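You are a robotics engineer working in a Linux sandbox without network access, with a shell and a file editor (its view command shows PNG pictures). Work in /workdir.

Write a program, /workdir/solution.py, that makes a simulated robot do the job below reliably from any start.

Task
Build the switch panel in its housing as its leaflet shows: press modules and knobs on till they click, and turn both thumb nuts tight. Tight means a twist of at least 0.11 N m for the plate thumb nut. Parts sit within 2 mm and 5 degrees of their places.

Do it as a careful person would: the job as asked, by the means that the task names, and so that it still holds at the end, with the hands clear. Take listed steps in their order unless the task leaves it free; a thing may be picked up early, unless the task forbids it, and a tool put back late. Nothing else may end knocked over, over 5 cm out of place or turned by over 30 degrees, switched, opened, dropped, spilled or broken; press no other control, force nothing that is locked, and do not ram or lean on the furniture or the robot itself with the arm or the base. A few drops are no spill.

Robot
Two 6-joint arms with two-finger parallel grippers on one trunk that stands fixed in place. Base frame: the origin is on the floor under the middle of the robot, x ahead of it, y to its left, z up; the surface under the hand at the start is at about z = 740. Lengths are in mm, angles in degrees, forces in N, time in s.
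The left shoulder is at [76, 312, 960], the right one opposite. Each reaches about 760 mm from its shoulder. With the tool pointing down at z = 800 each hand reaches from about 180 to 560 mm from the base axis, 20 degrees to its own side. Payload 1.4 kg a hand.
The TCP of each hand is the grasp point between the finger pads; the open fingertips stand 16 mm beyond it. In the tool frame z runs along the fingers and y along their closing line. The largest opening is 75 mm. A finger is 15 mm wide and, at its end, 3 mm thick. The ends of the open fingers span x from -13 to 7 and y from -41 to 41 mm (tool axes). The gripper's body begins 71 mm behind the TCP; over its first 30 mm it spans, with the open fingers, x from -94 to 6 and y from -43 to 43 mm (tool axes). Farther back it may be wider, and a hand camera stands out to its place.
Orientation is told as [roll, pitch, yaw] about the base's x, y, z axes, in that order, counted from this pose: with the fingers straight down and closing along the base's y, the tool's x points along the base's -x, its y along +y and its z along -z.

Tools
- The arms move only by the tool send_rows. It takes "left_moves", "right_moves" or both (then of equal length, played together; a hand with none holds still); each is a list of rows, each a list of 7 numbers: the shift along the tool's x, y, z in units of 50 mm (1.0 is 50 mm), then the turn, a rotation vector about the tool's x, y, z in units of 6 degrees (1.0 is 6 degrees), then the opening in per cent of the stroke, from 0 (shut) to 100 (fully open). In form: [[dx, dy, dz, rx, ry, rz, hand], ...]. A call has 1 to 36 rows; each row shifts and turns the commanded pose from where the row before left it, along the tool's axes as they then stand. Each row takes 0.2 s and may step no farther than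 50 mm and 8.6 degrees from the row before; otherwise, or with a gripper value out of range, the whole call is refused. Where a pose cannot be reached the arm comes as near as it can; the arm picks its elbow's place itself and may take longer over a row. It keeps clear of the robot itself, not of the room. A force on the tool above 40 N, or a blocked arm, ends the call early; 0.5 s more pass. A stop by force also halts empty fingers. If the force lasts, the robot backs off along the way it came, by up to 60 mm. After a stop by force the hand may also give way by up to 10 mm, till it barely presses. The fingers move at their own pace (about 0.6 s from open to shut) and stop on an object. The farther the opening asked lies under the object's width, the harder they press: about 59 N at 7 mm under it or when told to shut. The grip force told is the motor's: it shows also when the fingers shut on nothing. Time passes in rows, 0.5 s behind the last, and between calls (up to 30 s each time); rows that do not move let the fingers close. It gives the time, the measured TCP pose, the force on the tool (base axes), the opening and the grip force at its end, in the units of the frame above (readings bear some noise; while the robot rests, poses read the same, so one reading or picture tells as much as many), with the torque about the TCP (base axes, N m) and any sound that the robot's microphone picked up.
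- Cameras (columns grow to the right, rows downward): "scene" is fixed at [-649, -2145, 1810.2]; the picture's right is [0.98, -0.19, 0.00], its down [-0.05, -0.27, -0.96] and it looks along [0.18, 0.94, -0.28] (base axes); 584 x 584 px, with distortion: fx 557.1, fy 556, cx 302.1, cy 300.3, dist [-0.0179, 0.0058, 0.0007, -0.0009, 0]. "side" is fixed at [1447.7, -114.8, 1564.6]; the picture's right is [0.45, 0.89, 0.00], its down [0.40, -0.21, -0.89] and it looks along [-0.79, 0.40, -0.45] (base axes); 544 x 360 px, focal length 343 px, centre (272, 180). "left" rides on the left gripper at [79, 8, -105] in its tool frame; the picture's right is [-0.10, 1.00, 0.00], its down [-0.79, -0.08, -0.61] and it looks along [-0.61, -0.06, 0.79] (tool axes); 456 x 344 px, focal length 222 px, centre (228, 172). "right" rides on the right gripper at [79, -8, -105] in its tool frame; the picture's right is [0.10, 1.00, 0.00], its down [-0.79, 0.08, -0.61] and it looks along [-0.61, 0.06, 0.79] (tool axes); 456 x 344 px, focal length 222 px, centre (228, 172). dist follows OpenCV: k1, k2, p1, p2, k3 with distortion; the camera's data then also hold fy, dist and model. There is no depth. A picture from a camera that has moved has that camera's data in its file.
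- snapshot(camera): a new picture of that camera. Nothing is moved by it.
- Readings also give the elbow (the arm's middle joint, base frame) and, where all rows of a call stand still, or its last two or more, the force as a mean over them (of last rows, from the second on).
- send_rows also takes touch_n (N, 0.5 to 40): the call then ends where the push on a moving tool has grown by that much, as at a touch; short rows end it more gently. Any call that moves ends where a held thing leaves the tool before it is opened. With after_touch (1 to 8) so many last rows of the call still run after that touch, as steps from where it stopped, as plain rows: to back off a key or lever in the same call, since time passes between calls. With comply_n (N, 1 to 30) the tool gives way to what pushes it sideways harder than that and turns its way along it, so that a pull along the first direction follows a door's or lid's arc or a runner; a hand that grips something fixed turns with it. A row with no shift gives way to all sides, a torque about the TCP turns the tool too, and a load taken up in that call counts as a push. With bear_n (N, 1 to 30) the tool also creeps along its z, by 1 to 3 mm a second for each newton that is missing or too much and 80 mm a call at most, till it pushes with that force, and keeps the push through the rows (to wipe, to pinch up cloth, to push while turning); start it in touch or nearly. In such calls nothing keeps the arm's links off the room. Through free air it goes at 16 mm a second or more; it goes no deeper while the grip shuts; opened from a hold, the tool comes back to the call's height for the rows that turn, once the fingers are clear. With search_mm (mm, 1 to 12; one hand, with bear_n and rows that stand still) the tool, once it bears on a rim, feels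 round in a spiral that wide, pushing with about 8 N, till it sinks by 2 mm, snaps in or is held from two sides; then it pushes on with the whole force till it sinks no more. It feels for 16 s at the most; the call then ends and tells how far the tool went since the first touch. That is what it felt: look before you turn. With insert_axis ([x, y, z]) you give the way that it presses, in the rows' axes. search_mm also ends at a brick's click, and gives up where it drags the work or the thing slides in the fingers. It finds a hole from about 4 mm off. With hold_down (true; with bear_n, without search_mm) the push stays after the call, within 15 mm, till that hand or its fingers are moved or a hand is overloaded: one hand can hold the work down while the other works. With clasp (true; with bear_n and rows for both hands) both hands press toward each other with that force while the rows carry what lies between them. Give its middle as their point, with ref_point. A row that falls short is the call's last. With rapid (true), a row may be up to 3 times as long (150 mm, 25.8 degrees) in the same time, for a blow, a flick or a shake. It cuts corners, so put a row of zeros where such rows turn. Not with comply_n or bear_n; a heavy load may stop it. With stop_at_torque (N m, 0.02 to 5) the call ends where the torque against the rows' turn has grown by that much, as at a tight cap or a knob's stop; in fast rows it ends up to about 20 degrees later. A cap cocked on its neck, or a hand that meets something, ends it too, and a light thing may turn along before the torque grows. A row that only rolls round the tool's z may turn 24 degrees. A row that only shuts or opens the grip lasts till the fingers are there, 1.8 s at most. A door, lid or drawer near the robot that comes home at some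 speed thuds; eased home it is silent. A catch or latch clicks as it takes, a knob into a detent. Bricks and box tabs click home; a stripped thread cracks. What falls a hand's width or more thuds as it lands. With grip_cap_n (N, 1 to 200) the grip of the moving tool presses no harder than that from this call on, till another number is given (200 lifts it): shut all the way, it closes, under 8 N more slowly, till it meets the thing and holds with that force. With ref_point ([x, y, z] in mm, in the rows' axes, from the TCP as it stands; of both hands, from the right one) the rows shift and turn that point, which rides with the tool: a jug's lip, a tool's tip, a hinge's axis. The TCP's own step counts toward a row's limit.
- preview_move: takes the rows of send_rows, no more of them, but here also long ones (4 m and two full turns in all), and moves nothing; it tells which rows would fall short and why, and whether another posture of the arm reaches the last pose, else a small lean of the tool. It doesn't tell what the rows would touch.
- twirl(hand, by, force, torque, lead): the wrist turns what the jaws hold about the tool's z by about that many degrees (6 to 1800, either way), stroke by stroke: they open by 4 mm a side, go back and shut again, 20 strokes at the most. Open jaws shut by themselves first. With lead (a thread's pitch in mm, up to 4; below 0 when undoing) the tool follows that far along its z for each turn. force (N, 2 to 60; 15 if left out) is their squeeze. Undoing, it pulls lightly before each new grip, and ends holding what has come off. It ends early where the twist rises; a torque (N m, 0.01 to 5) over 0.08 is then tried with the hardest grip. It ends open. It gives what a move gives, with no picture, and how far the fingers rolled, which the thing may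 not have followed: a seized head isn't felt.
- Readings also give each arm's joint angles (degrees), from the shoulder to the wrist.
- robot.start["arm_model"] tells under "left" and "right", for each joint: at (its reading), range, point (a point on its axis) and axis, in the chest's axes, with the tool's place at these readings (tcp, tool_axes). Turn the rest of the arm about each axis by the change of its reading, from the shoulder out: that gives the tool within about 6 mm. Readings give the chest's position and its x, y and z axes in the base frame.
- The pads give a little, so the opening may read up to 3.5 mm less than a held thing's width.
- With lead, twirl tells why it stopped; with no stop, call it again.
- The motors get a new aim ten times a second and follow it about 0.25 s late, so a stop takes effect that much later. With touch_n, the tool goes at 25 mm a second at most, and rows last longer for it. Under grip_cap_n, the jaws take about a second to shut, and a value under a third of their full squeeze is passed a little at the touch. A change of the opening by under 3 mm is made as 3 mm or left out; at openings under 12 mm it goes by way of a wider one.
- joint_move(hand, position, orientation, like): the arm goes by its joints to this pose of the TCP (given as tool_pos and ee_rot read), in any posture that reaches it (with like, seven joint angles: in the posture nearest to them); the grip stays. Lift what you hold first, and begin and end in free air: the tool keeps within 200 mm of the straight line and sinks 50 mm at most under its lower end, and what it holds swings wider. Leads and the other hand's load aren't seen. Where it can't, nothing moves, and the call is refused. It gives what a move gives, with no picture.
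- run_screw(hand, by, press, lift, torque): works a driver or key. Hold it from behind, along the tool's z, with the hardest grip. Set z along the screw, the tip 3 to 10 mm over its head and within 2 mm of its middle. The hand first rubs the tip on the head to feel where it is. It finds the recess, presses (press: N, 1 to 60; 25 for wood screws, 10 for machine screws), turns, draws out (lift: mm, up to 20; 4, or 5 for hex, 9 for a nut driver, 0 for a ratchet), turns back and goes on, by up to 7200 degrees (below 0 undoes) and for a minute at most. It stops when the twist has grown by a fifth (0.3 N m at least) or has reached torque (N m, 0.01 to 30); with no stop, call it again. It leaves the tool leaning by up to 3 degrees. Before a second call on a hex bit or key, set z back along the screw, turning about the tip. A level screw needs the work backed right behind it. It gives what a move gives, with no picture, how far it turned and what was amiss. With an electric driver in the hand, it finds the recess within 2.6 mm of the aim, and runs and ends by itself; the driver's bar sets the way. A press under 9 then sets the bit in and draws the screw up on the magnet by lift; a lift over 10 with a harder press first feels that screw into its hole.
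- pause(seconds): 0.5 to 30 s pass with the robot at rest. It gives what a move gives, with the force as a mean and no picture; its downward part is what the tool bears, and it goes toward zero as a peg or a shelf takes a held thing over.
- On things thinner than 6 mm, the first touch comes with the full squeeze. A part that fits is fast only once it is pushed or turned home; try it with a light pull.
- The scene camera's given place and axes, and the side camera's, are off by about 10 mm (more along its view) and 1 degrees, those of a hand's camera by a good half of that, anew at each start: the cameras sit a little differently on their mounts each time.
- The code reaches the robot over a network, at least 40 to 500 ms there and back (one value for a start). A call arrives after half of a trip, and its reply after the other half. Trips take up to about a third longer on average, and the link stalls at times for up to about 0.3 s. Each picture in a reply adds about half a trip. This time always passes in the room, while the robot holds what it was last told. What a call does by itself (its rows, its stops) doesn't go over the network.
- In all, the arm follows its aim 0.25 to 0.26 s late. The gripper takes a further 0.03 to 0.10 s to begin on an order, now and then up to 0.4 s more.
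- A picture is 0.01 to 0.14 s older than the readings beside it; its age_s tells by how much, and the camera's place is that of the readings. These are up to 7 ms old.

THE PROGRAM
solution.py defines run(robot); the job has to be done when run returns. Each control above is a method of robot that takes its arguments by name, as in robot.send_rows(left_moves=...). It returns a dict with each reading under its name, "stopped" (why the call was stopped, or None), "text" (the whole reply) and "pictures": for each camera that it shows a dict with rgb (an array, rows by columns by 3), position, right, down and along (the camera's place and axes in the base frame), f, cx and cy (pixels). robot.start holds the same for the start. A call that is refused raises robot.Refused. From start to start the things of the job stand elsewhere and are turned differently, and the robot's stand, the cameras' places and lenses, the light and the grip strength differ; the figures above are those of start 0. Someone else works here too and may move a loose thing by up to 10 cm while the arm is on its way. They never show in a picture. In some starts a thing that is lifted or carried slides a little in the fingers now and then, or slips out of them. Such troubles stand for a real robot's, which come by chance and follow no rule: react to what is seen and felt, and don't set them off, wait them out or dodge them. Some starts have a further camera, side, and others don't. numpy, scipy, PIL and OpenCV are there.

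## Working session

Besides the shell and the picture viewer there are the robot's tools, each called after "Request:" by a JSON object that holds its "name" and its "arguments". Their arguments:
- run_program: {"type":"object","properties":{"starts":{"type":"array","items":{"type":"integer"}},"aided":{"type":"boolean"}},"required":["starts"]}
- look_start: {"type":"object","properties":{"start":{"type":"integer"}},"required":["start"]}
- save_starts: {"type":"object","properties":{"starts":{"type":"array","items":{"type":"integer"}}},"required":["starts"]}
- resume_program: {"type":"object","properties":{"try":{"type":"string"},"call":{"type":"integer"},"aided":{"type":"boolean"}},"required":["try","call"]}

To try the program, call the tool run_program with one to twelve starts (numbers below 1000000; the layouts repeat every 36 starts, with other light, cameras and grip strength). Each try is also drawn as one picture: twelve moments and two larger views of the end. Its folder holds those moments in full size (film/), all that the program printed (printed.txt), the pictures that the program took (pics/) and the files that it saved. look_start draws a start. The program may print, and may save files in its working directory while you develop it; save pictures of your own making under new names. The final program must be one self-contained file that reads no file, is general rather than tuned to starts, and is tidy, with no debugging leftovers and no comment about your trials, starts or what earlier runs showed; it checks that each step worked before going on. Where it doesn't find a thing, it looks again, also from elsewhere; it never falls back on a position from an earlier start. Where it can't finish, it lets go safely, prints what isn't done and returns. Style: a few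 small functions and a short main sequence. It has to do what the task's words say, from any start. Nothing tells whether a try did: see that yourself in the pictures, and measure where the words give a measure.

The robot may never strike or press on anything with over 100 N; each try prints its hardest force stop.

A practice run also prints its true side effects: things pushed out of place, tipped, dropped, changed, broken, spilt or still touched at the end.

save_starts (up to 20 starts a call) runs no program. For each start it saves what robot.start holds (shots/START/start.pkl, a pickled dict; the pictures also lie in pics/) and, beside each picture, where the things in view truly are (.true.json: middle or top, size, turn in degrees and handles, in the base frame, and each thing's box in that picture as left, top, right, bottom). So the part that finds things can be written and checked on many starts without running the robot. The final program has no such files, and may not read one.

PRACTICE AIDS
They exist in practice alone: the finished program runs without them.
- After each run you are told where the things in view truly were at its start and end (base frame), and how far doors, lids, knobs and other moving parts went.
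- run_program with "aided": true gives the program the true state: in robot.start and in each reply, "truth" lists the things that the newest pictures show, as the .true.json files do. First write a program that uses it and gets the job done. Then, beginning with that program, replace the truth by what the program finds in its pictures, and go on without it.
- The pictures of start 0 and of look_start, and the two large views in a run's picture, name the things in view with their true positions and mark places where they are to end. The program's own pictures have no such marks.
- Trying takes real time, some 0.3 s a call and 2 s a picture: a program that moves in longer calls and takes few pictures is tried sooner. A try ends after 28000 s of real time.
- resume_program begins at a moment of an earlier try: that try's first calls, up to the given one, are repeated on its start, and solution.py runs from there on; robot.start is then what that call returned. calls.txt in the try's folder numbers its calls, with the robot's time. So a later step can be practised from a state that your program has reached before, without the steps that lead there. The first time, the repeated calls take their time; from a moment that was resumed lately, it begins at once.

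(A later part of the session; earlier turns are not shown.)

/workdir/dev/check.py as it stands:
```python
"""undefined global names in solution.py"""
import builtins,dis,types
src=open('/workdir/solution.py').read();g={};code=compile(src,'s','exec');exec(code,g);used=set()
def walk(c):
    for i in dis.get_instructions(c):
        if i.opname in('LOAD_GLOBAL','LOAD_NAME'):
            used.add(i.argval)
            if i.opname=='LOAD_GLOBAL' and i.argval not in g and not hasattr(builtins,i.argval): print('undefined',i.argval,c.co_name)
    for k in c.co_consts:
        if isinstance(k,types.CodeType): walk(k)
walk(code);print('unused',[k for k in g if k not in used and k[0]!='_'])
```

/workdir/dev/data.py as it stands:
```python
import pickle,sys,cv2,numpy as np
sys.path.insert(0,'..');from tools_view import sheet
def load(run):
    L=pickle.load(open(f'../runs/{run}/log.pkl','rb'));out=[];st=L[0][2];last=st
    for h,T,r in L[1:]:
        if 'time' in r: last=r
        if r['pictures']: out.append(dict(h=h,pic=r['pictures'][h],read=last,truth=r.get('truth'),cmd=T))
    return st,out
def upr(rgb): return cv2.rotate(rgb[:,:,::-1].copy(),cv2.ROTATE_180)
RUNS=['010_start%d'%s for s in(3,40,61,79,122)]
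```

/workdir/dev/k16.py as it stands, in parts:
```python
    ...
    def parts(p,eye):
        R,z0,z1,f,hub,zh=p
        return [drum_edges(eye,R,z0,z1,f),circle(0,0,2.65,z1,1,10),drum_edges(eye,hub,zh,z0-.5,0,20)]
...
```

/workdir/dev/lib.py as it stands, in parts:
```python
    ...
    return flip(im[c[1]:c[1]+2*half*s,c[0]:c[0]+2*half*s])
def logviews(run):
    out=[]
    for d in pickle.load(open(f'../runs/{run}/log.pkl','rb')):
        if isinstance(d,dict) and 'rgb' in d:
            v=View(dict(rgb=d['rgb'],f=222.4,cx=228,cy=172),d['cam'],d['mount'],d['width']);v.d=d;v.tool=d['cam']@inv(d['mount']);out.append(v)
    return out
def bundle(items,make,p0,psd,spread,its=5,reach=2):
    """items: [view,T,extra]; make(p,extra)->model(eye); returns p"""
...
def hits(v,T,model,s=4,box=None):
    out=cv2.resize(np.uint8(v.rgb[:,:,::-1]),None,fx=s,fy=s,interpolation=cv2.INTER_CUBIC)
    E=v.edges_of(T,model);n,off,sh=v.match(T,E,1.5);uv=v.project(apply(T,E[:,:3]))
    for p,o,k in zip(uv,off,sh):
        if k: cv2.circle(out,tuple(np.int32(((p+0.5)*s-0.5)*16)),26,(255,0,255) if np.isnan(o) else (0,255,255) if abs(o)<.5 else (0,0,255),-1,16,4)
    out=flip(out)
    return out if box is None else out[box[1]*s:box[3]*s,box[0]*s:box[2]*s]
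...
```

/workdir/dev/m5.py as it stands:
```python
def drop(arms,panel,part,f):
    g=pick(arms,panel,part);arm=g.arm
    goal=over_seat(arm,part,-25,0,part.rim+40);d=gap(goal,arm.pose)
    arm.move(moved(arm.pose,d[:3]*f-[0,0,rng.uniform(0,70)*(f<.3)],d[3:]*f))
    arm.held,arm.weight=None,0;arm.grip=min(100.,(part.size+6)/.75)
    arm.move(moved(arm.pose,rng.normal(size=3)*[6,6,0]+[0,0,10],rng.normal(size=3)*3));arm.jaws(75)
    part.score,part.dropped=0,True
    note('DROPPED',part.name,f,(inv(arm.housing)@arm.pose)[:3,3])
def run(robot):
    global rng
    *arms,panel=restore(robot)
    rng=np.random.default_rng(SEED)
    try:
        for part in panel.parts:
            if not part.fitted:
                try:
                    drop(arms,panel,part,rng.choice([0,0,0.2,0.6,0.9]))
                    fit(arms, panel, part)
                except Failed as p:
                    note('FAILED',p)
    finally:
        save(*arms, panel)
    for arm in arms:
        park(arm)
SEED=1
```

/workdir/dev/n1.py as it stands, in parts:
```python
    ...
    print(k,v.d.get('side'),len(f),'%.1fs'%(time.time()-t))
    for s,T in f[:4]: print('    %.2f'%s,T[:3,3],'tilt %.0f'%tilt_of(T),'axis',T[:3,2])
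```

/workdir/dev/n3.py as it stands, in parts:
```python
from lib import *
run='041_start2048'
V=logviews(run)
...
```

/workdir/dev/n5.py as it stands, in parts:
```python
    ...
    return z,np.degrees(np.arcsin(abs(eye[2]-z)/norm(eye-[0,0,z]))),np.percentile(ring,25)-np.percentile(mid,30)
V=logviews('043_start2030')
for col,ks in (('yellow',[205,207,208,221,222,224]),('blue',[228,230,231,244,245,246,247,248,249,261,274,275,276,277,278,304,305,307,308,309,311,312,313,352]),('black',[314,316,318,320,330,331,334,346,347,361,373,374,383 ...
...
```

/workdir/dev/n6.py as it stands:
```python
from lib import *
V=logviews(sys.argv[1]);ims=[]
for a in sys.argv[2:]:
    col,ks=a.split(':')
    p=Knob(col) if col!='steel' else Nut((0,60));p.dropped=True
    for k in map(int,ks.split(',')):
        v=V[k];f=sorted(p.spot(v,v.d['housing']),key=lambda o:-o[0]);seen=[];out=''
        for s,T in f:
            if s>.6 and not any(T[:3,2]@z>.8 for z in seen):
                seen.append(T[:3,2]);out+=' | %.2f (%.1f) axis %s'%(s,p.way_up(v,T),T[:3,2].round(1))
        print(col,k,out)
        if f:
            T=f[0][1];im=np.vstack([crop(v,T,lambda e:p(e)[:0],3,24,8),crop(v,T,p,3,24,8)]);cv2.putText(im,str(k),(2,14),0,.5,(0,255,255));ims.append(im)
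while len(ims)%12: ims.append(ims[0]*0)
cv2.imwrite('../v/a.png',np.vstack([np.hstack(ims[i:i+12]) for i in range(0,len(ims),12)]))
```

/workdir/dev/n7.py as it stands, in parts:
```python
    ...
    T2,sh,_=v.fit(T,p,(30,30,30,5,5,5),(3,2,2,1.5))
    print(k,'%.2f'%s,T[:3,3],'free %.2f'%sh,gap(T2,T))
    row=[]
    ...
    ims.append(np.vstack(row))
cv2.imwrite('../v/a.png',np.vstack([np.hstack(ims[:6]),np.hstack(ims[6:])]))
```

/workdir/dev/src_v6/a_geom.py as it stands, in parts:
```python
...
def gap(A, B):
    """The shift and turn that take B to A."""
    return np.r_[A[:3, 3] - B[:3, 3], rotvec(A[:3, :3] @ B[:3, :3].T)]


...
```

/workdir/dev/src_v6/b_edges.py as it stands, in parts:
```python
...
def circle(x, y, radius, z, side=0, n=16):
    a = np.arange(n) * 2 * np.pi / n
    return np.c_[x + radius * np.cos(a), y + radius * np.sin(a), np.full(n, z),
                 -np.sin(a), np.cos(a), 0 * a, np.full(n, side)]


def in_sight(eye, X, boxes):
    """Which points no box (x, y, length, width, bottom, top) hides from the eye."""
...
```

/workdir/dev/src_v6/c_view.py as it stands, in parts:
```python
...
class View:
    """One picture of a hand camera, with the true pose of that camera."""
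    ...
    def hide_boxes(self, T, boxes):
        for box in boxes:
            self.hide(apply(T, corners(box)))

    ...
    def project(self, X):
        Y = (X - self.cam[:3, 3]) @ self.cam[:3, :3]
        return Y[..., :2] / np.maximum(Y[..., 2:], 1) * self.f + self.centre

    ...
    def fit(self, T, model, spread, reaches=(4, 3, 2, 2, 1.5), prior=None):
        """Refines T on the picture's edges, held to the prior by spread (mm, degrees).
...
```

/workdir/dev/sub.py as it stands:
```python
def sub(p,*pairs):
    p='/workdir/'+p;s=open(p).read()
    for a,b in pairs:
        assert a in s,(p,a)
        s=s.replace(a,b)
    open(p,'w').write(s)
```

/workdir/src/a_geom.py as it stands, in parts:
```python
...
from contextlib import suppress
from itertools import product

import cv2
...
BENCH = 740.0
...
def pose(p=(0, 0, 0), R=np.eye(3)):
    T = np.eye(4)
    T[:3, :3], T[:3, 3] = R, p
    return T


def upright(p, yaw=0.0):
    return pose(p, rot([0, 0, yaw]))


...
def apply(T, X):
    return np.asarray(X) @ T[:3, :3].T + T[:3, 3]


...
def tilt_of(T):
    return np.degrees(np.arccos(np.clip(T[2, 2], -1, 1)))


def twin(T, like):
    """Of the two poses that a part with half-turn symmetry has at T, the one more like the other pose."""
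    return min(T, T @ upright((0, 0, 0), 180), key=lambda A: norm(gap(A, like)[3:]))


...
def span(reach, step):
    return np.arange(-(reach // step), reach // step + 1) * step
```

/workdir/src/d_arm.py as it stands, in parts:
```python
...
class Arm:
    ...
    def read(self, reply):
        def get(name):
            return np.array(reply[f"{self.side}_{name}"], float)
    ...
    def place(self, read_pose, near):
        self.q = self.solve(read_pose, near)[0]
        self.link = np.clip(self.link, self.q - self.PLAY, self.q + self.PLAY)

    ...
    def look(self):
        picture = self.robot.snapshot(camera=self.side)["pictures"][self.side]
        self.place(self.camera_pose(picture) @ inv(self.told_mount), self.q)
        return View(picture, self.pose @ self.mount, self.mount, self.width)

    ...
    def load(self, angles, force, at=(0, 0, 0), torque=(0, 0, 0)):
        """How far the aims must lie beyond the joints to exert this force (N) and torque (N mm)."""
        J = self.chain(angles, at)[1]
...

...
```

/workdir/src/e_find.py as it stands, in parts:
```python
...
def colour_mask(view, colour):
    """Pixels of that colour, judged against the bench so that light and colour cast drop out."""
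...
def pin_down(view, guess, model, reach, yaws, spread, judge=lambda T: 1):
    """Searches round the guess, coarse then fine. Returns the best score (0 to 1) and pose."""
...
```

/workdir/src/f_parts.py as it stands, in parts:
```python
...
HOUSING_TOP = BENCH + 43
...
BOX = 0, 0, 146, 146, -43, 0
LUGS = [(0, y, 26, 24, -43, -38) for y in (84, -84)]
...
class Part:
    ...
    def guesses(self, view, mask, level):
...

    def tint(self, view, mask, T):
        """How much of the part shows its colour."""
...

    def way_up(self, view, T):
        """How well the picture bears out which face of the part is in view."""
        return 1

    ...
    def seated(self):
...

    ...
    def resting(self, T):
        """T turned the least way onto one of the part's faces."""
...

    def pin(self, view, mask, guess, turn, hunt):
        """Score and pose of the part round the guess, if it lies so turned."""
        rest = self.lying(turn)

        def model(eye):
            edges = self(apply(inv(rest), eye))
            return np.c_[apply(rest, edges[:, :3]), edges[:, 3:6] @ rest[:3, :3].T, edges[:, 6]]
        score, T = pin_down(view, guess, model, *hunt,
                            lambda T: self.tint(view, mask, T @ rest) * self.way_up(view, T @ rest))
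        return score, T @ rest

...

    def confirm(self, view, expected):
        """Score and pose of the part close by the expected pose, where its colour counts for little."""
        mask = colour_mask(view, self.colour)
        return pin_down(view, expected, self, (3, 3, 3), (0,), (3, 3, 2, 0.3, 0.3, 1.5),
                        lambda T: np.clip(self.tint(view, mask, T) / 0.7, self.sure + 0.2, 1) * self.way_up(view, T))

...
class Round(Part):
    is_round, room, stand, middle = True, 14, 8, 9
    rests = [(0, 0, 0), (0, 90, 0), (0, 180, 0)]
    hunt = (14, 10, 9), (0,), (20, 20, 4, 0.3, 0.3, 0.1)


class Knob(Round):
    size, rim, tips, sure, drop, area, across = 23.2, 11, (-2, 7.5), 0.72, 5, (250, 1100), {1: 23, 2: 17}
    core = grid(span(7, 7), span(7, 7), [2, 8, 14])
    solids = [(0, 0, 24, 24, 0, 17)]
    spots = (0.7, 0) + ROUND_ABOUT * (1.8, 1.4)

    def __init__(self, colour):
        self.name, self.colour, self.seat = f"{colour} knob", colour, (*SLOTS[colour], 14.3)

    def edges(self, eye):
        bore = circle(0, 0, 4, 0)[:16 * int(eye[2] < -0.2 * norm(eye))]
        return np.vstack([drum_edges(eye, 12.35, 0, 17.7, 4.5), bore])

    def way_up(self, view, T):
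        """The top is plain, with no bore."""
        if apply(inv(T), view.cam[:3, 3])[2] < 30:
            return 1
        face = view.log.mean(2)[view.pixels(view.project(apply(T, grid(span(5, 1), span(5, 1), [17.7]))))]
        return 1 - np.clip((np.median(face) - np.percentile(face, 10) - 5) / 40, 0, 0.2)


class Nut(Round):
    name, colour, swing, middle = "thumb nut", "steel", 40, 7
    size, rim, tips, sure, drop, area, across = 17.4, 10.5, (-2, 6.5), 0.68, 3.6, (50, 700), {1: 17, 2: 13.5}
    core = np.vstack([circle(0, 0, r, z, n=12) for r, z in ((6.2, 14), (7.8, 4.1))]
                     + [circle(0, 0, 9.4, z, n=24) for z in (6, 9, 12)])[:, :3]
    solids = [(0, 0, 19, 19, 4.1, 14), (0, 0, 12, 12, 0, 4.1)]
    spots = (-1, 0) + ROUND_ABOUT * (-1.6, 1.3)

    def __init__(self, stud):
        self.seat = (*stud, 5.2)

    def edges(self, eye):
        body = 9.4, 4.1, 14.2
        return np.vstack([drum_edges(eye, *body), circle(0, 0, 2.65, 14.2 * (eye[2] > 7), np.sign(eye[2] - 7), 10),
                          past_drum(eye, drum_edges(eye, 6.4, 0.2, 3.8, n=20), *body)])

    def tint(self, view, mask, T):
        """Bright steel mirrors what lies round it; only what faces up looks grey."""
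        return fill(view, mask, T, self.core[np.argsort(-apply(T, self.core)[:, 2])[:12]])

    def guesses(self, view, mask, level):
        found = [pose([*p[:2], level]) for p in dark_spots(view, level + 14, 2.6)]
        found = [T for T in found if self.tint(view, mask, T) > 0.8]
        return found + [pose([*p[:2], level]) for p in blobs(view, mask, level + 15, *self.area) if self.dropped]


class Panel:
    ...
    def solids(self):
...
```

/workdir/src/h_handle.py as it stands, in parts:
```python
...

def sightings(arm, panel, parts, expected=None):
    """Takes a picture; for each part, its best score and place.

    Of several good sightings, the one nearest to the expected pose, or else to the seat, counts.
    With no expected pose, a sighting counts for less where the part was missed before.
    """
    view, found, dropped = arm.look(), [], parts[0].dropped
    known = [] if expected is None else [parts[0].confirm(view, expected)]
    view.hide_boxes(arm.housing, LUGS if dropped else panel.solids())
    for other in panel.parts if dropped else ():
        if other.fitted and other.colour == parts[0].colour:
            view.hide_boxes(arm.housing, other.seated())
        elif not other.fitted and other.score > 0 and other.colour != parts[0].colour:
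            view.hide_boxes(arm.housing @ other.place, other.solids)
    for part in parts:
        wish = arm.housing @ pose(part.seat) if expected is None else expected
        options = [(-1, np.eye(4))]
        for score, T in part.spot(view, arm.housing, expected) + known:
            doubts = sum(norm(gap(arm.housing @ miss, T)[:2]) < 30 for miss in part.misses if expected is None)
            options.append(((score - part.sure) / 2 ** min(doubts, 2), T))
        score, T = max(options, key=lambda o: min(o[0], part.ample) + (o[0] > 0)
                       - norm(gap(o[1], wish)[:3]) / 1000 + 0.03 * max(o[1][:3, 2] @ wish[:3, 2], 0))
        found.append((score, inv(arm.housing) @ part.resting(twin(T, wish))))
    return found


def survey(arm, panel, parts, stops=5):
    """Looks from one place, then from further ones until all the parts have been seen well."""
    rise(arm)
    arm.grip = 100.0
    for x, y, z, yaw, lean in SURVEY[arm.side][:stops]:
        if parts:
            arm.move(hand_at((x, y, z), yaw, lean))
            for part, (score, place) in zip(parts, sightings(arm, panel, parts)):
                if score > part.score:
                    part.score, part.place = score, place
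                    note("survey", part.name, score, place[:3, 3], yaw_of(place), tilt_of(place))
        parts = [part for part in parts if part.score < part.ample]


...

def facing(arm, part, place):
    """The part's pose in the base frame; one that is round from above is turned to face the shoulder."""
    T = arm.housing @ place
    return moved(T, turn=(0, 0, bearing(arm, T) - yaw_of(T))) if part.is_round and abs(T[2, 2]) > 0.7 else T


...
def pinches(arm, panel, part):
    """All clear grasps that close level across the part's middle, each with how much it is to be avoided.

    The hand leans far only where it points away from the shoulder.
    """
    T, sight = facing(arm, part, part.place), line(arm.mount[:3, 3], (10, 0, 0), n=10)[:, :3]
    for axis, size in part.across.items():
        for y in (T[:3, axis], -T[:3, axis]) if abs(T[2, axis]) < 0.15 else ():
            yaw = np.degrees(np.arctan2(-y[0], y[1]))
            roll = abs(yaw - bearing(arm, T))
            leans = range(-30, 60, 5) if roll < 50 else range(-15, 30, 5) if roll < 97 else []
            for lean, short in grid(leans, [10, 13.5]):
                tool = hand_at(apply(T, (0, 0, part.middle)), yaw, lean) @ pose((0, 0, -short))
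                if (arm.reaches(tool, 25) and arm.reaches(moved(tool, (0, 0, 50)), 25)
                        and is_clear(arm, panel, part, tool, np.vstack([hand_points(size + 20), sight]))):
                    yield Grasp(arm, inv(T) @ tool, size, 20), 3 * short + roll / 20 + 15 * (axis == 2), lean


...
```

View /workdir/v/a.png

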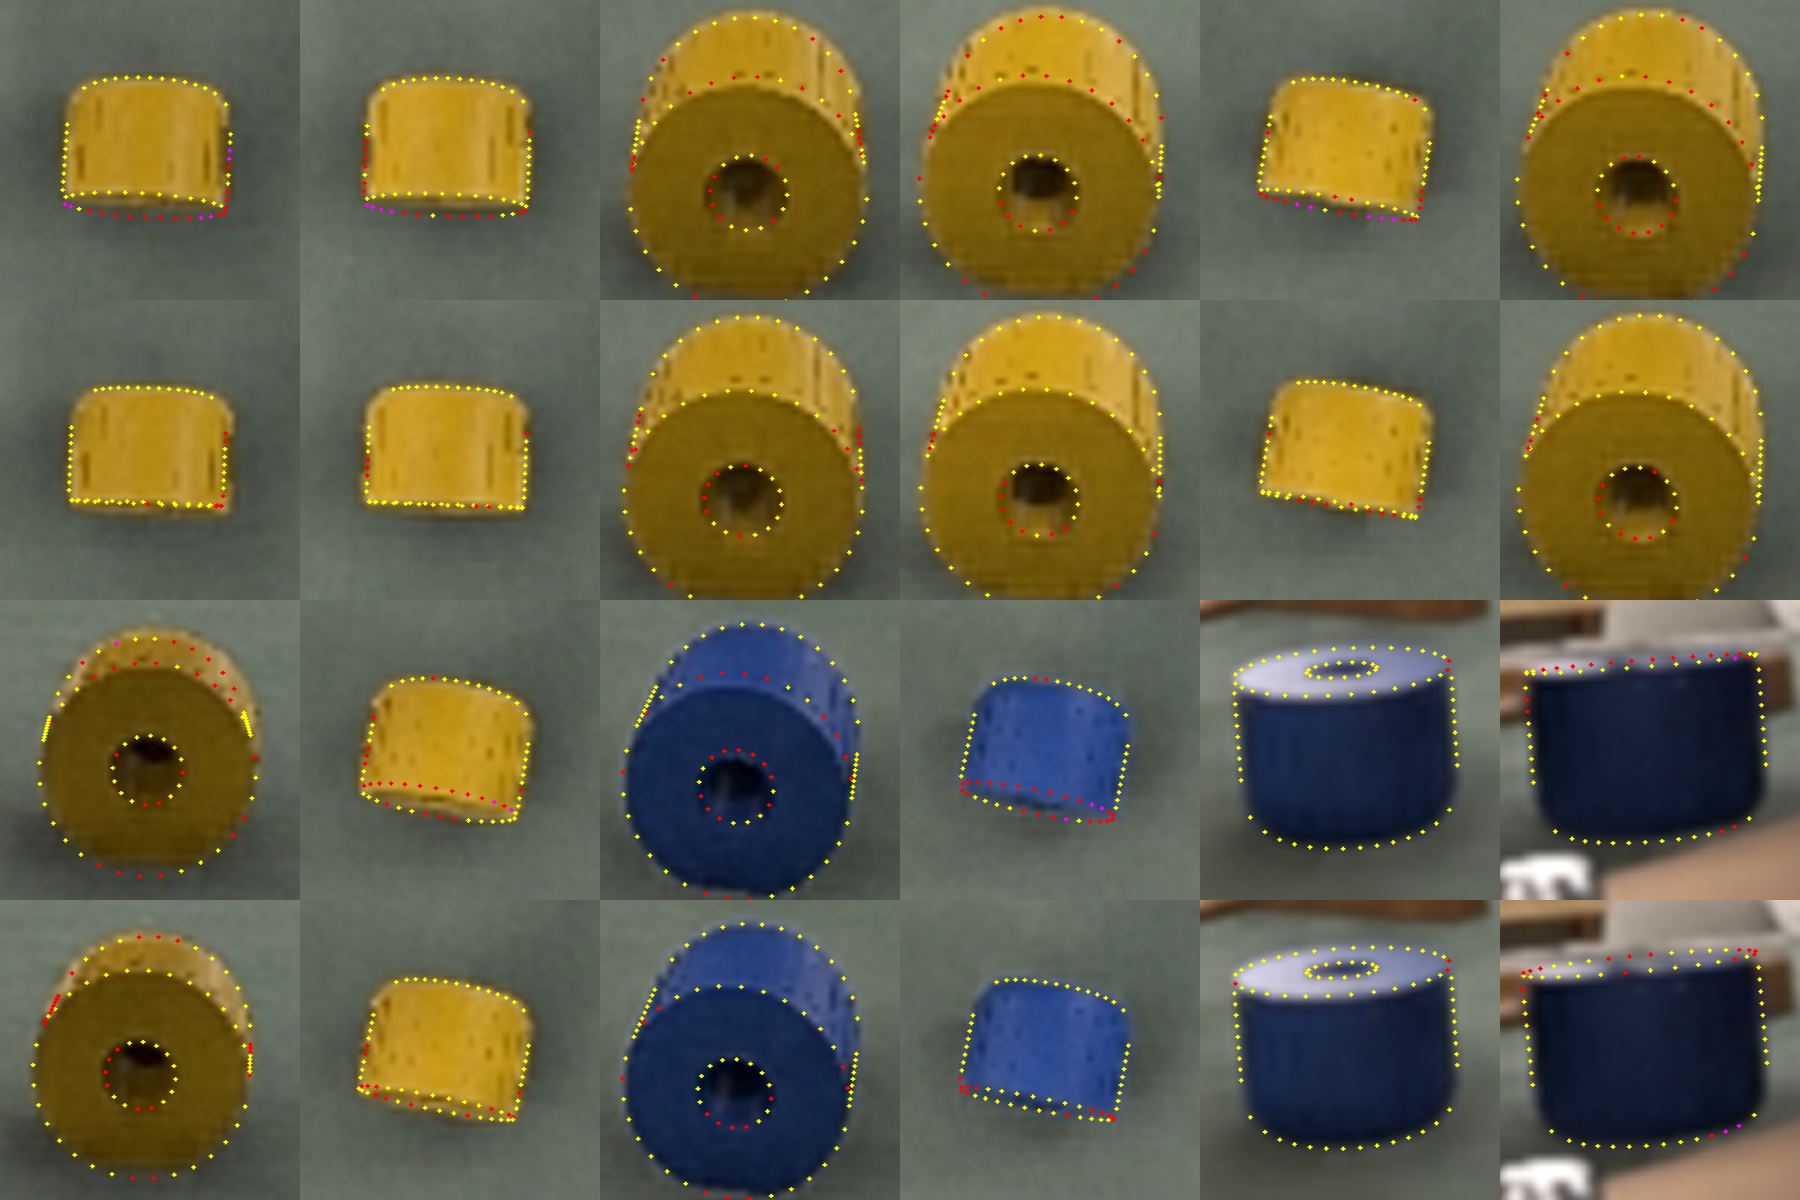

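```bash
cd /workdir/dev; python - <<'E'
from sub import sub
sub('src/f_parts.py',
("bore = circle(0, 0, 4, 0)","bore = circle(0, 0, 3.65, 0)"),
("- 5) / 40, 0, 0.2)","- 5) / 40, 0, 0.3)"),
("    rests = [(0, 0, 0), (0, 90, 0), (0, 180, 0)]\n",""),
("    solids = [(0, 0, 24, 24, 0, 17)]\n","    solids, rests = [(0, 0, 24, 24, 0, 17)], [(0, 0, 0), (0, 85, 0), (0, 180, 0)]\n"),
("    solids = [(0, 0, 19, 19, 4.1, 14), (0, 0, 12, 12, 0, 4.1)]\n","    solids, rests = [(0, 0, 19, 19, 4.1, 14), (0, 0, 12, 12, 0, 4.1)], [(0, 0, 0), (0, 90, 0), (0, 180, 0)]\n"))
sub('src/h_handle.py',("0.03 * max(","0.05 * max("),
('''        for y in (T[:3, axis], -T[:3, axis]) if abs(T[2, axis]) < 0.15 else ():
            yaw = np.degrees(np.arctan2(-y[0], y[1]))
''','''        for spin in range(0, 360, 30 if stands_round(part, T) else 180) if abs(T[2, axis]) < 0.15 else ():
            yaw = (np.degrees(np.arctan2(-T[0, axis], T[1, axis])) + spin + 180) % 360 - 180
'''),
('''def facing(arm, part, place):''','''def stands_round(part, T):
    return part.is_round and abs(T[2, 2]) > 0.7


def facing(arm, part, place):'''),
("if part.is_round and abs(T[2, 2]) > 0.7 else T","if stands_round(part, T) else T"))
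E
cat > n8.py <<'E'
from lib import *
ims=[]
for run,ks in (('041_start2048',(109,124,163,166,167,168,169)),('043_start2030',(80,81,94,95,96,140,141,142,143,144,145,172,173,174,57,58,77,78,79))):
  V=logviews(run)
  for k in ks:
    p=Nut((0,60));p.dropped=True;v=V[k];h=v.d['housing']
    g={'041':apply(h,(-133,-62,-35)) if k<169 else (360,-327,740)}.get(run[:3],apply(h,(-101,-52,-43)) if k<80 else apply(h,(-208,168,-43)))
    m=colour_mask(v,'steel');turn=(0,180,0) if k<80 else (0,90,0)
    s,T=max([p.pin(v,m,upright(g,a),turn,((14,14,9),span(90,12),(30,30,4,.5,.5,15))) for a in(0,180)],key=lambda o:o[0])
    T2,sh,_=v.fit(T,p,(30,30,30,5,5,5),(3,2,2,1.5))
    print(k,'%.2f'%s,'tint %.2f'%p.tint(v,m,T),T[:3,2],'free %.2f'%sh,gap(T2,T)[:3],'tilt %.0f'%tilt_of(T2))
    im=hits(v,T,p,5);c=np.int32((v.size-np.clip(v.project(apply(T,(0,0,7))),0,v.size))*5);im=cv2.copyMakeBorder(im,100,100,100,100,0)
    ims.append(im[c[1]:c[1]+200,c[0]:c[0]+200])
while len(ims)%9: ims.append(ims[0]*0)
cv2.imwrite('../v/a.png',np.vstack([np.hstack(ims[i:i+9]) for i in range(0,len(ims),9)]))
E
python n8.py
```

```text
bash: 11081 Killed                     python n8.py
```

View /workdir/v/a.png

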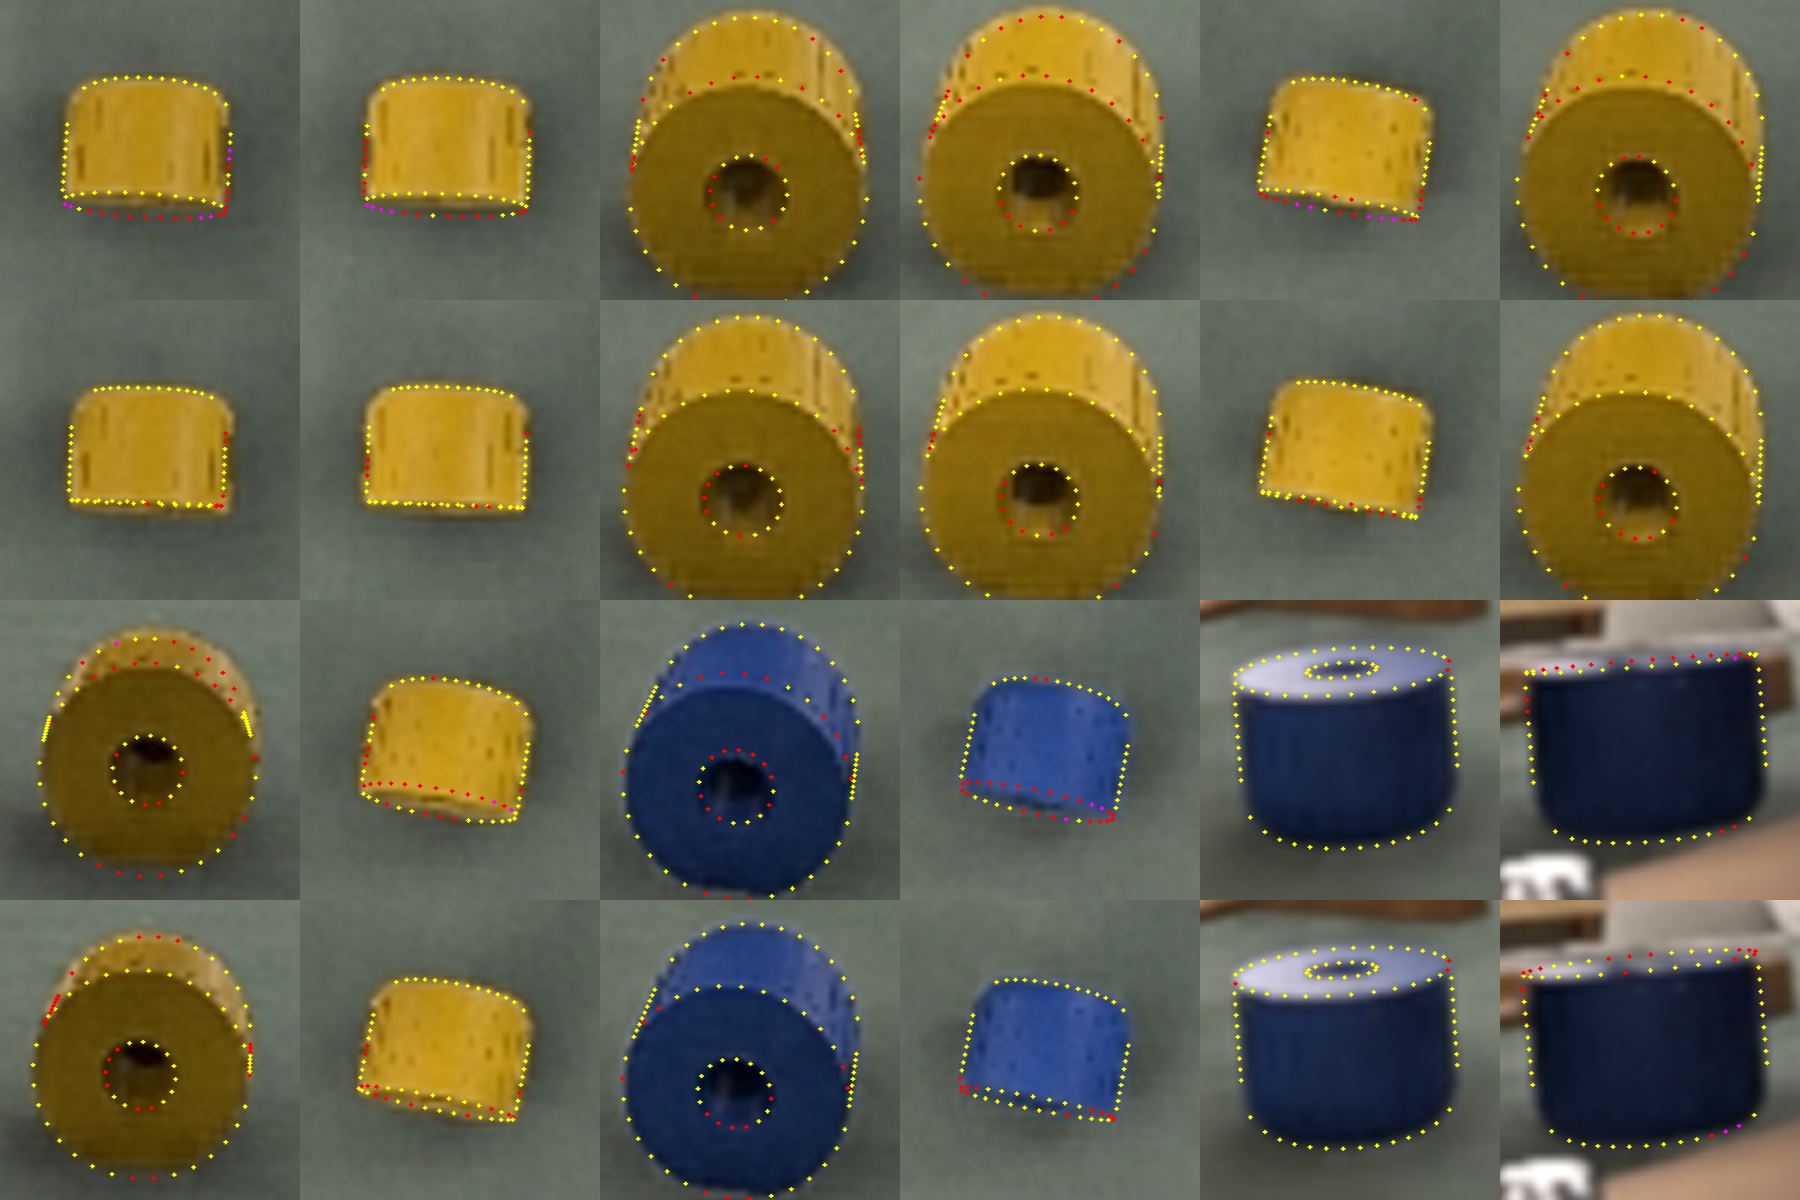

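```bash
cd /workdir/dev; python - <<'E'
from sub import sub
sub('dev/lib.py',('''def logviews(run):
    out=[]
    for d in pickle.load(open(f'../runs/{run}/log.pkl','rb')):
        if isinstance(d,dict) and 'rgb' in d:
            v=View(dict(rgb=d['rgb'],f=222.4,cx=228,cy=172),d['cam'],d['mount'],d['width']);v.d=d;v.tool=d['cam']@inv(d['mount']);out.append(v)
    return out
''','''class logviews:
    def __init__(self,run): self.L=[d for d in pickle.load(open(f'../runs/{run}/log.pkl','rb')) if isinstance(d,dict) and 'rgb' in d]
    def __len__(self): return len(self.L)
    def __getitem__(self,k):
        if isinstance(k,slice): return [self[i] for i in range(*k.indices(len(self)))]
        d=self.L[k];v=View(dict(rgb=d['rgb'],f=222.4,cx=228,cy=172),d['cam'],d['mount'],d['width']);v.d=d;v.tool=d['cam']@inv(d['mount']);return v
'''))
E
python n8.py
```

```text
109 0.88 tint 1.00 [-0.53 -0.85 -0.  ] free 0.88 [-0.5  -0.4   0.87] tilt 91
124 0.91 tint 1.00 [-0.52 -0.85 -0.  ] free 0.91 [ 0.    0.04 -0.01] tilt 90
163 0.83 tint 1.00 [-0.5  -0.87  0.  ] free 0.81 [ 0.86 -0.8  -1.53] tilt 88
166 0.89 tint 1.00 [-0.5  -0.86 -0.  ] free 0.89 [-0.22 -0.42  0.7 ] tilt 91
167 0.81 tint 1.00 [-0.47 -0.88 -0.  ] free 0.81 [-0.08 -0.16  0.21] tilt 90
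168 0.89 tint 1.00 [-0.48 -0.88 -0.  ] free 0.87 [-0.04 -0.01  0.1 ] tilt 90
169 0.74 tint 1.00 [-0.99  0.16  0.  ] free 0.72 [ 0.13  0.02 -0.18] tilt 90
80 0.62 tint 1.00 [-0.9   0.45  0.  ] free 0.57 [-0.86  0.15  0.67] tilt 91
81 0.72 tint 1.00 [-0.94  0.35 -0.  ] free 0.66 [  3.69  -2.18 -12.4 ] tilt 90
94 0.69 tint 1.00 [-0.95  0.3   0.  ] free 0.68 [-0.65  0.22  0.35] tilt 90
95 0.63 tint 0.92 [-0.9   0.44  0.  ] free 0.75 [-0.08  0.   -0.45] tilt 88
96 0.47 tint 1.00 [-0.89  0.46 -0.  ] free 0.39 [-1.86  0.6   0.2 ] tilt 90
140 0.74 tint 1.00 [-0.94  0.35 -0.  ] free 0.74 [-0.7   0.29  1.14] tilt 91
141 0.78 tint 1.00 [-0.94  0.34 -0.  ] free 0.76 [-1.07  0.44  1.74] tilt 92
142 0.76 tint 1.00 [-0.94  0.35  0.  ] free 0.76 [ 0.01 -0.   -0.06] tilt 90
143 0.69 tint 1.00 [-0.93  0.38 -0.  ] free 0.71 [-0.29  0.14  0.29] tilt 90
144 0.38 tint 0.92 [ 1.   -0.06 -0.  ] free 0.46 [-7.3   2.82  3.01] tilt 94
145 0.27 tint 0.67 [ 1.   -0.07 -0.  ] free 0.44 [-2.75  1.66  1.34] tilt 95
172 0.68 tint 1.00 [-0.95  0.3   0.  ] free 0.68 [-0.18  0.03  0.02] tilt 90
173 0.68 tint 0.92 [-0.9   0.43  0.  ] free 0.78 [-0.39  0.16 -0.35] tilt 88
174 0.41 tint 1.00 [-0.74  0.67 -0.  ] free 0.45 [11.64 -4.1  -0.17] tilt 91
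57 0.51 tint 0.92 [-0.  0. -1.] free 0.55 [ 3.44 -3.32 -1.67] tilt 178
58 0.86 tint 1.00 [ 0.   -0.01 -1.  ] free 0.84 [ 0.57 -0.52 -0.15] tilt 178
77 0.86 tint 1.00 [ 0.   -0.01 -1.  ] free 0.89 [ 0.29 -0.25 -0.19] tilt 177
78 0.86 tint 1.00 [ 0. -0. -1.] free 0.88 [ 0.51 -0.49 -0.24] tilt 179
79 0.70 tint 0.92 [ 0.   -0.01 -1.  ] free 0.78 [-0.41  0.42  0.14] tilt 177
```

View /workdir/v/a.png

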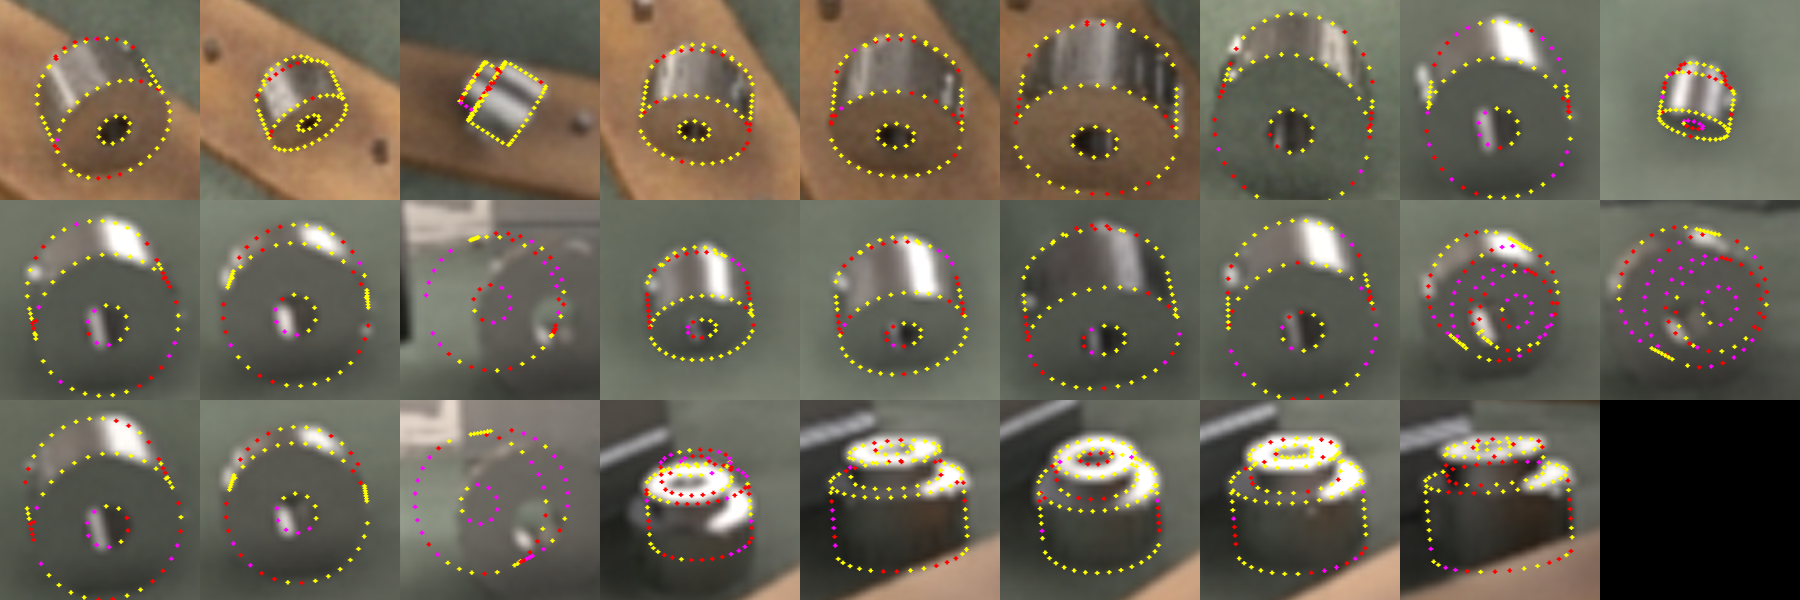

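```bash
cd /workdir/dev; python - <<'E'
from sub import sub
s=open('/workdir/src/f_parts.py').read()
a=s.index('    def pin(self');b=s.index('    def confirm(')
s=s[:a]+'''    def stands_round(self, T):
        return self.is_round and abs(T[2, 2]) > 0.7

    def ways(self, high):
        """The poses that the part may lie in, each with how to search for it."""
        if not self.dropped:
            return [(np.eye(4), self.hunt)]
        spread = 30, 30, 4, 0.5 + 6 * high, 0.5 + 6 * high, 15
        return [(rest, (self.hunt[0], yaws, spread)) for rest in map(self.lying, self.rests)
                for yaws in ([(0,)] if self.stands_round(rest) else [span(90, 12), 180 + span(90, 12)])]

    def pin(self, view, mask, guess, rest, hunt):
        """Score and pose of the part round the guess, if it lies in this way."""
        def model(eye):
            edges = self(apply(inv(rest), eye))
            return np.c_[apply(rest, edges[:, :3]), edges[:, 3:6] @ rest[:3, :3].T, edges[:, 6]]

        def judge(T):
            return self.tint(view, mask, T @ rest) * self.way_up(view, T @ rest)
        score, T = pin_down(view, guess, model, *hunt, judge)
        return score, T @ rest

    def spot(self, view, housing, expected=None):
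        """Scores and poses of all that looks like the part; with an expected pose, only near that.

        A dropped part may lie on any of its faces, on the bench or on the housing.
        """
        mask, found = colour_mask(view, self.colour), []
        for level in {BENCH + self.stand, BENCH, HOUSING_TOP + 2} if self.dropped else [BENCH + self.stand]:
            high = level > HOUSING_TOP
            for guess in self.guesses(view, mask, level):
                near = expected is None or norm(gap(guess, expected)[:2]) < 130
                for way in self.ways(high) if near and not (high and np.abs(gap(guess, housing)[:2]).max() > 85) else ():
                    score, T = self.pin(view, mask, guess, *way)
                    eye, top = apply(inv(housing), [view.cam[:3, 3], apply(T, (0, 0, self.middle)) + [0, 0, 12]])
                    found.append((score * in_sight(eye, top[None], [BOX])[0] - 0.1 * high, T))
        return found

'''+s[b:]
open('/workdir/src/f_parts.py','w').write(s)
sub('src/a_geom.py',('from itertools import product\n',''))
sub('src/h_handle.py',('''def stands_round(part, T):
    return part.is_round and abs(T[2, 2]) > 0.7


''',''),("if stands_round(part, T) else T","if part.stands_round(T) else T"),("30 if stands_round(part, T)","30 if part.stands_round(T)"))
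s=open('/workdir/src/h_handle.py').read()
a=s.index('def sightings(');b=s.index('def survey(')
s=s[:a]+'''def best_sighting(arm, view, part, expected):
    """How much better than sure the part is seen, and its place.

    Of several good sightings, the one most like the expected pose, or else nearest to the seat, counts.
    With no expected pose, a sighting counts for less where the part was missed before.
    """
    options = part.spot(view, arm.housing, expected)
    if expected is None:
        wish, pull, misses = arm.housing @ pose(part.seat), 1e-4, part.misses
    else:
        wish, pull, misses = expected, 1e-3, ()
        options.append(part.confirm(view, expected))

    def worth(score, T):
        doubts = sum(norm(gap(arm.housing @ miss, T)[:2]) < 30 for miss in misses)
        return (score - part.sure + 0.1 * (part.dropped and part.is_round)) / 2 ** doubts, T

    def rank(option):
        score, T = option
        return min(score, part.ample) + (score > 0) - pull * (norm(gap(T, wish)[:3]) - 50 * max(T[:3, 2] @ wish[:3, 2], 0))
    score, T = max([worth(*option) for option in options], key=rank, default=(-1, wish))
    return score, inv(arm.housing) @ part.resting(twin(T, wish))


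def sightings(arm, panel, parts, expected=None):
    """Takes a picture and looks for the parts in it, leaving out what is known to be something else."""
    view, dropped = arm.look(), parts[0].dropped
    view.hide_boxes(arm.housing, LUGS if dropped else panel.solids())
    for other in panel.parts if dropped else ():
        if other.fitted and other.colour == parts[0].colour:
            view.hide_boxes(arm.housing, other.seated())
        elif not other.fitted and other.score > 0 and other.colour != parts[0].colour:
            view.hide_boxes(arm.housing @ other.place, other.solids)
    return [best_sighting(arm, view, part, expected) for part in parts]


'''+s[b:]
open('/workdir/src/h_handle.py','w').write(s)
E
cat k13.py | head -40
```

```text
from lib import *
from truth import layout
import multiprocessing as mp
def one(r):
    n=int(r.split('start')[1]);L=layout(n);V=logviews(r);panel=Panel();out=[]
    notes=open(f'../runs/{r}/notes.txt').read().split('\n');last=int([l for l in notes if '=====' in l][0].split()[1])
    for k,v in enumerate(V[:last+1]):
        if v.d['housing'] is None: continue
        v.hide(apply(v.d['housing'], grid([-73, 73], [-73, 73], [-43, 2])))
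        for p in panel.parts[:8]+panel.knobs:
            true=[t['centre'] for name,t in L.items() if all(w in name for w in p.name.split())]
            for s,T in p.spot(v,v.d['housing']):
                d=min([norm(T[:2,3]-t[:2]) for t in true]+[999])
                out.append((r,k,p.name,s-p.sure,d,T[:3,3]))
    return out
if __name__=='__main__':
    runs=[r.split('/')[-1] for r in sorted(glob.glob('../runs/03[139]_*')) if 'calibrated' in open(r+'/notes.txt').read()]+sys.argv[1:]
    res=sum(mp.Pool(2).map(one,runs),[])
    for name in dict.fromkeys(x[2] for x in res):
        good=[x[3] for x in res if x[2]==name and x[4]<18];bad=sorted([x for x in res if x[2]==name and x[4]>=18],key=lambda x:-x[3])
        print('%-14s good n=%d'%(name,len(good)),np.percentile(good,[10,30,50,90]),'bad n=%d'%len(bad),[(x[0][4:],x[1],round(float(x[3]),2),np.int32(x[5][:2]).tolist()) for x in bad[:2]])
```

```bash
cd /workdir/dev; python - <<'E'
from sub import sub
sub('src/h_handle.py',
('def best_sighting(arm, view, part, expected):','def best_sighting(arm, part, options, expected):'),
('''    options = part.spot(view, arm.housing, expected)
    if expected is None:
        wish, pull, misses = arm.housing @ pose(part.seat), 1e-4, part.misses
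    else:
        wish, pull, misses = expected, 1e-3, ()
        options.append(part.confirm(view, expected))
''','''    wish, pull, misses = (arm.housing @ pose(part.seat), 1e-4, part.misses) if expected is None else (expected, 1e-3, ())
'''),
('''    view, dropped = arm.look(), parts[0].dropped
''','''    view, dropped = arm.look(), parts[0].dropped
    known = [] if expected is None else [parts[0].confirm(view, expected)]
'''),
("[best_sighting(arm, view, part, expected) for part in parts]","[best_sighting(arm, part, part.spot(view, arm.housing, expected) + known, expected) for part in parts]"))
E
sed -i 's/p.pin(v,m,upright(g,a),turn,/p.pin(v,m,upright(g,a),p.lying(turn),/' n8.py
python n6.py 044_start2030 yellow:309,323,351,365,368,370,411,412,413 blue:433,448,449,495,497,522,529 | cut -c1-150; sed -i 's/^SEED=.*/SEED=2/' m5.py; python resume.py 041_start2032 m5.py 7; python check.py
```

```text
yellow 309  | 0.74 (1.0) axis [-0.9 -0.4  0.1] | 0.70 (1.0) axis [0.9 0.4 0.1] | 0.62 (1.0) axis [-0.  0.  1.]
yellow 323  | 0.82 (1.0) axis [0.9 0.4 0.1] | 0.70 (1.0) axis [-0.9 -0.4  0.1]
yellow 351  | 0.75 (1.0) axis [ 1.  -0.1  0.1] | 0.73 (1.0) axis [-0. -0.  1.] | 0.60 (1.0) axis [-0.1  1.   0.1]
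yellow 365  | 0.95 (1.0) axis [ 1.  -0.1  0.1] | 0.86 (0.9) axis [-1.   0.1  0.1] | 0.85 (1.0) axis [ 0. -0.  1.] | 0.76 (1.0) axis [0.1 1.  0.1] | 0.
yellow 368  | 0.82 (1.0) axis [ 1.  -0.1  0.1] | 0.69 (1.0) axis [0. 0. 1.] | 0.64 (0.7) axis [-1.   0.1  0.1]
yellow 370  | 0.98 (1.0) axis [ 1.  -0.1  0.1] | 0.74 (1.0) axis [-0.  0.  1.] | 0.70 (1.0) axis [-1.   0.1  0.1] | 0.62 (1.0) axis [ 0.  0. -1.]
yellow 411  | 0.78 (1.0) axis [ 1.  -0.1  0.1] | 0.65 (0.9) axis [-0.3 -0.9  0.1] | 0.65 (1.0) axis [-0. -0.  1.] | 0.65 (1.0) axis [-0.2  1.   0.1]
yellow 412  | 0.70 (1.0) axis [-0.6  0.8  0.1] | 0.67 (1.0) axis [ 1.  -0.1  0.1] | 0.61 (1.0) axis [0. 0. 1.]
yellow 413  | 0.84 (1.0) axis [ 1.  -0.1  0.1] | 0.73 (1.0) axis [-1.   0.1  0.1]
blue 433  | 1.00 (1.0) axis [-1.   0.1  0.1] | 0.99 (1.0) axis [-0.  0. -1.] | 0.72 (1.0) axis [ 1.  -0.   0.1] | 0.70 (0.7) axis [-0. -0.  1.]
blue 448  | 0.70 (1.0) axis [ 0. -0. -1.]
blue 449  | 0.77 (1.0) axis [-0.  0. -1.] | 0.75 (1.0) axis [ 0. -0.  1.] | 0.73 (1.0) axis [-0.3  0.9  0.1]
blue 495  | 0.83 (1.0) axis [ 1.  -0.1  0.1] | 0.70 (1.0) axis [-0. -0.  1.] | 0.66 (0.7) axis [-1.   0.1  0.1]
blue 497  | 0.87 (1.0) axis [ 1.  -0.1  0.1] | 0.74 (1.0) axis [-1.   0.1  0.1] | 0.65 (1.0) axis [-0. -0.  1.]
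blue 522  | 0.96 (1.0) axis [ 1.  -0.1  0.1] | 0.71 (1.0) axis [-0.  0.  1.] | 0.71 (1.0) axis [-1.   0.3  0.1]
blue 529  | 0.96 (1.0) axis [-1.   0.1  0.1] | 0.62 (1.0) axis [ 1.  -0.2  0.1]
309 640.6 s send_rows

undefined rng drop
undefined rng drop
undefined rng drop
undefined rng run
unused ['run', 'P', 'truth', 'sound']
```

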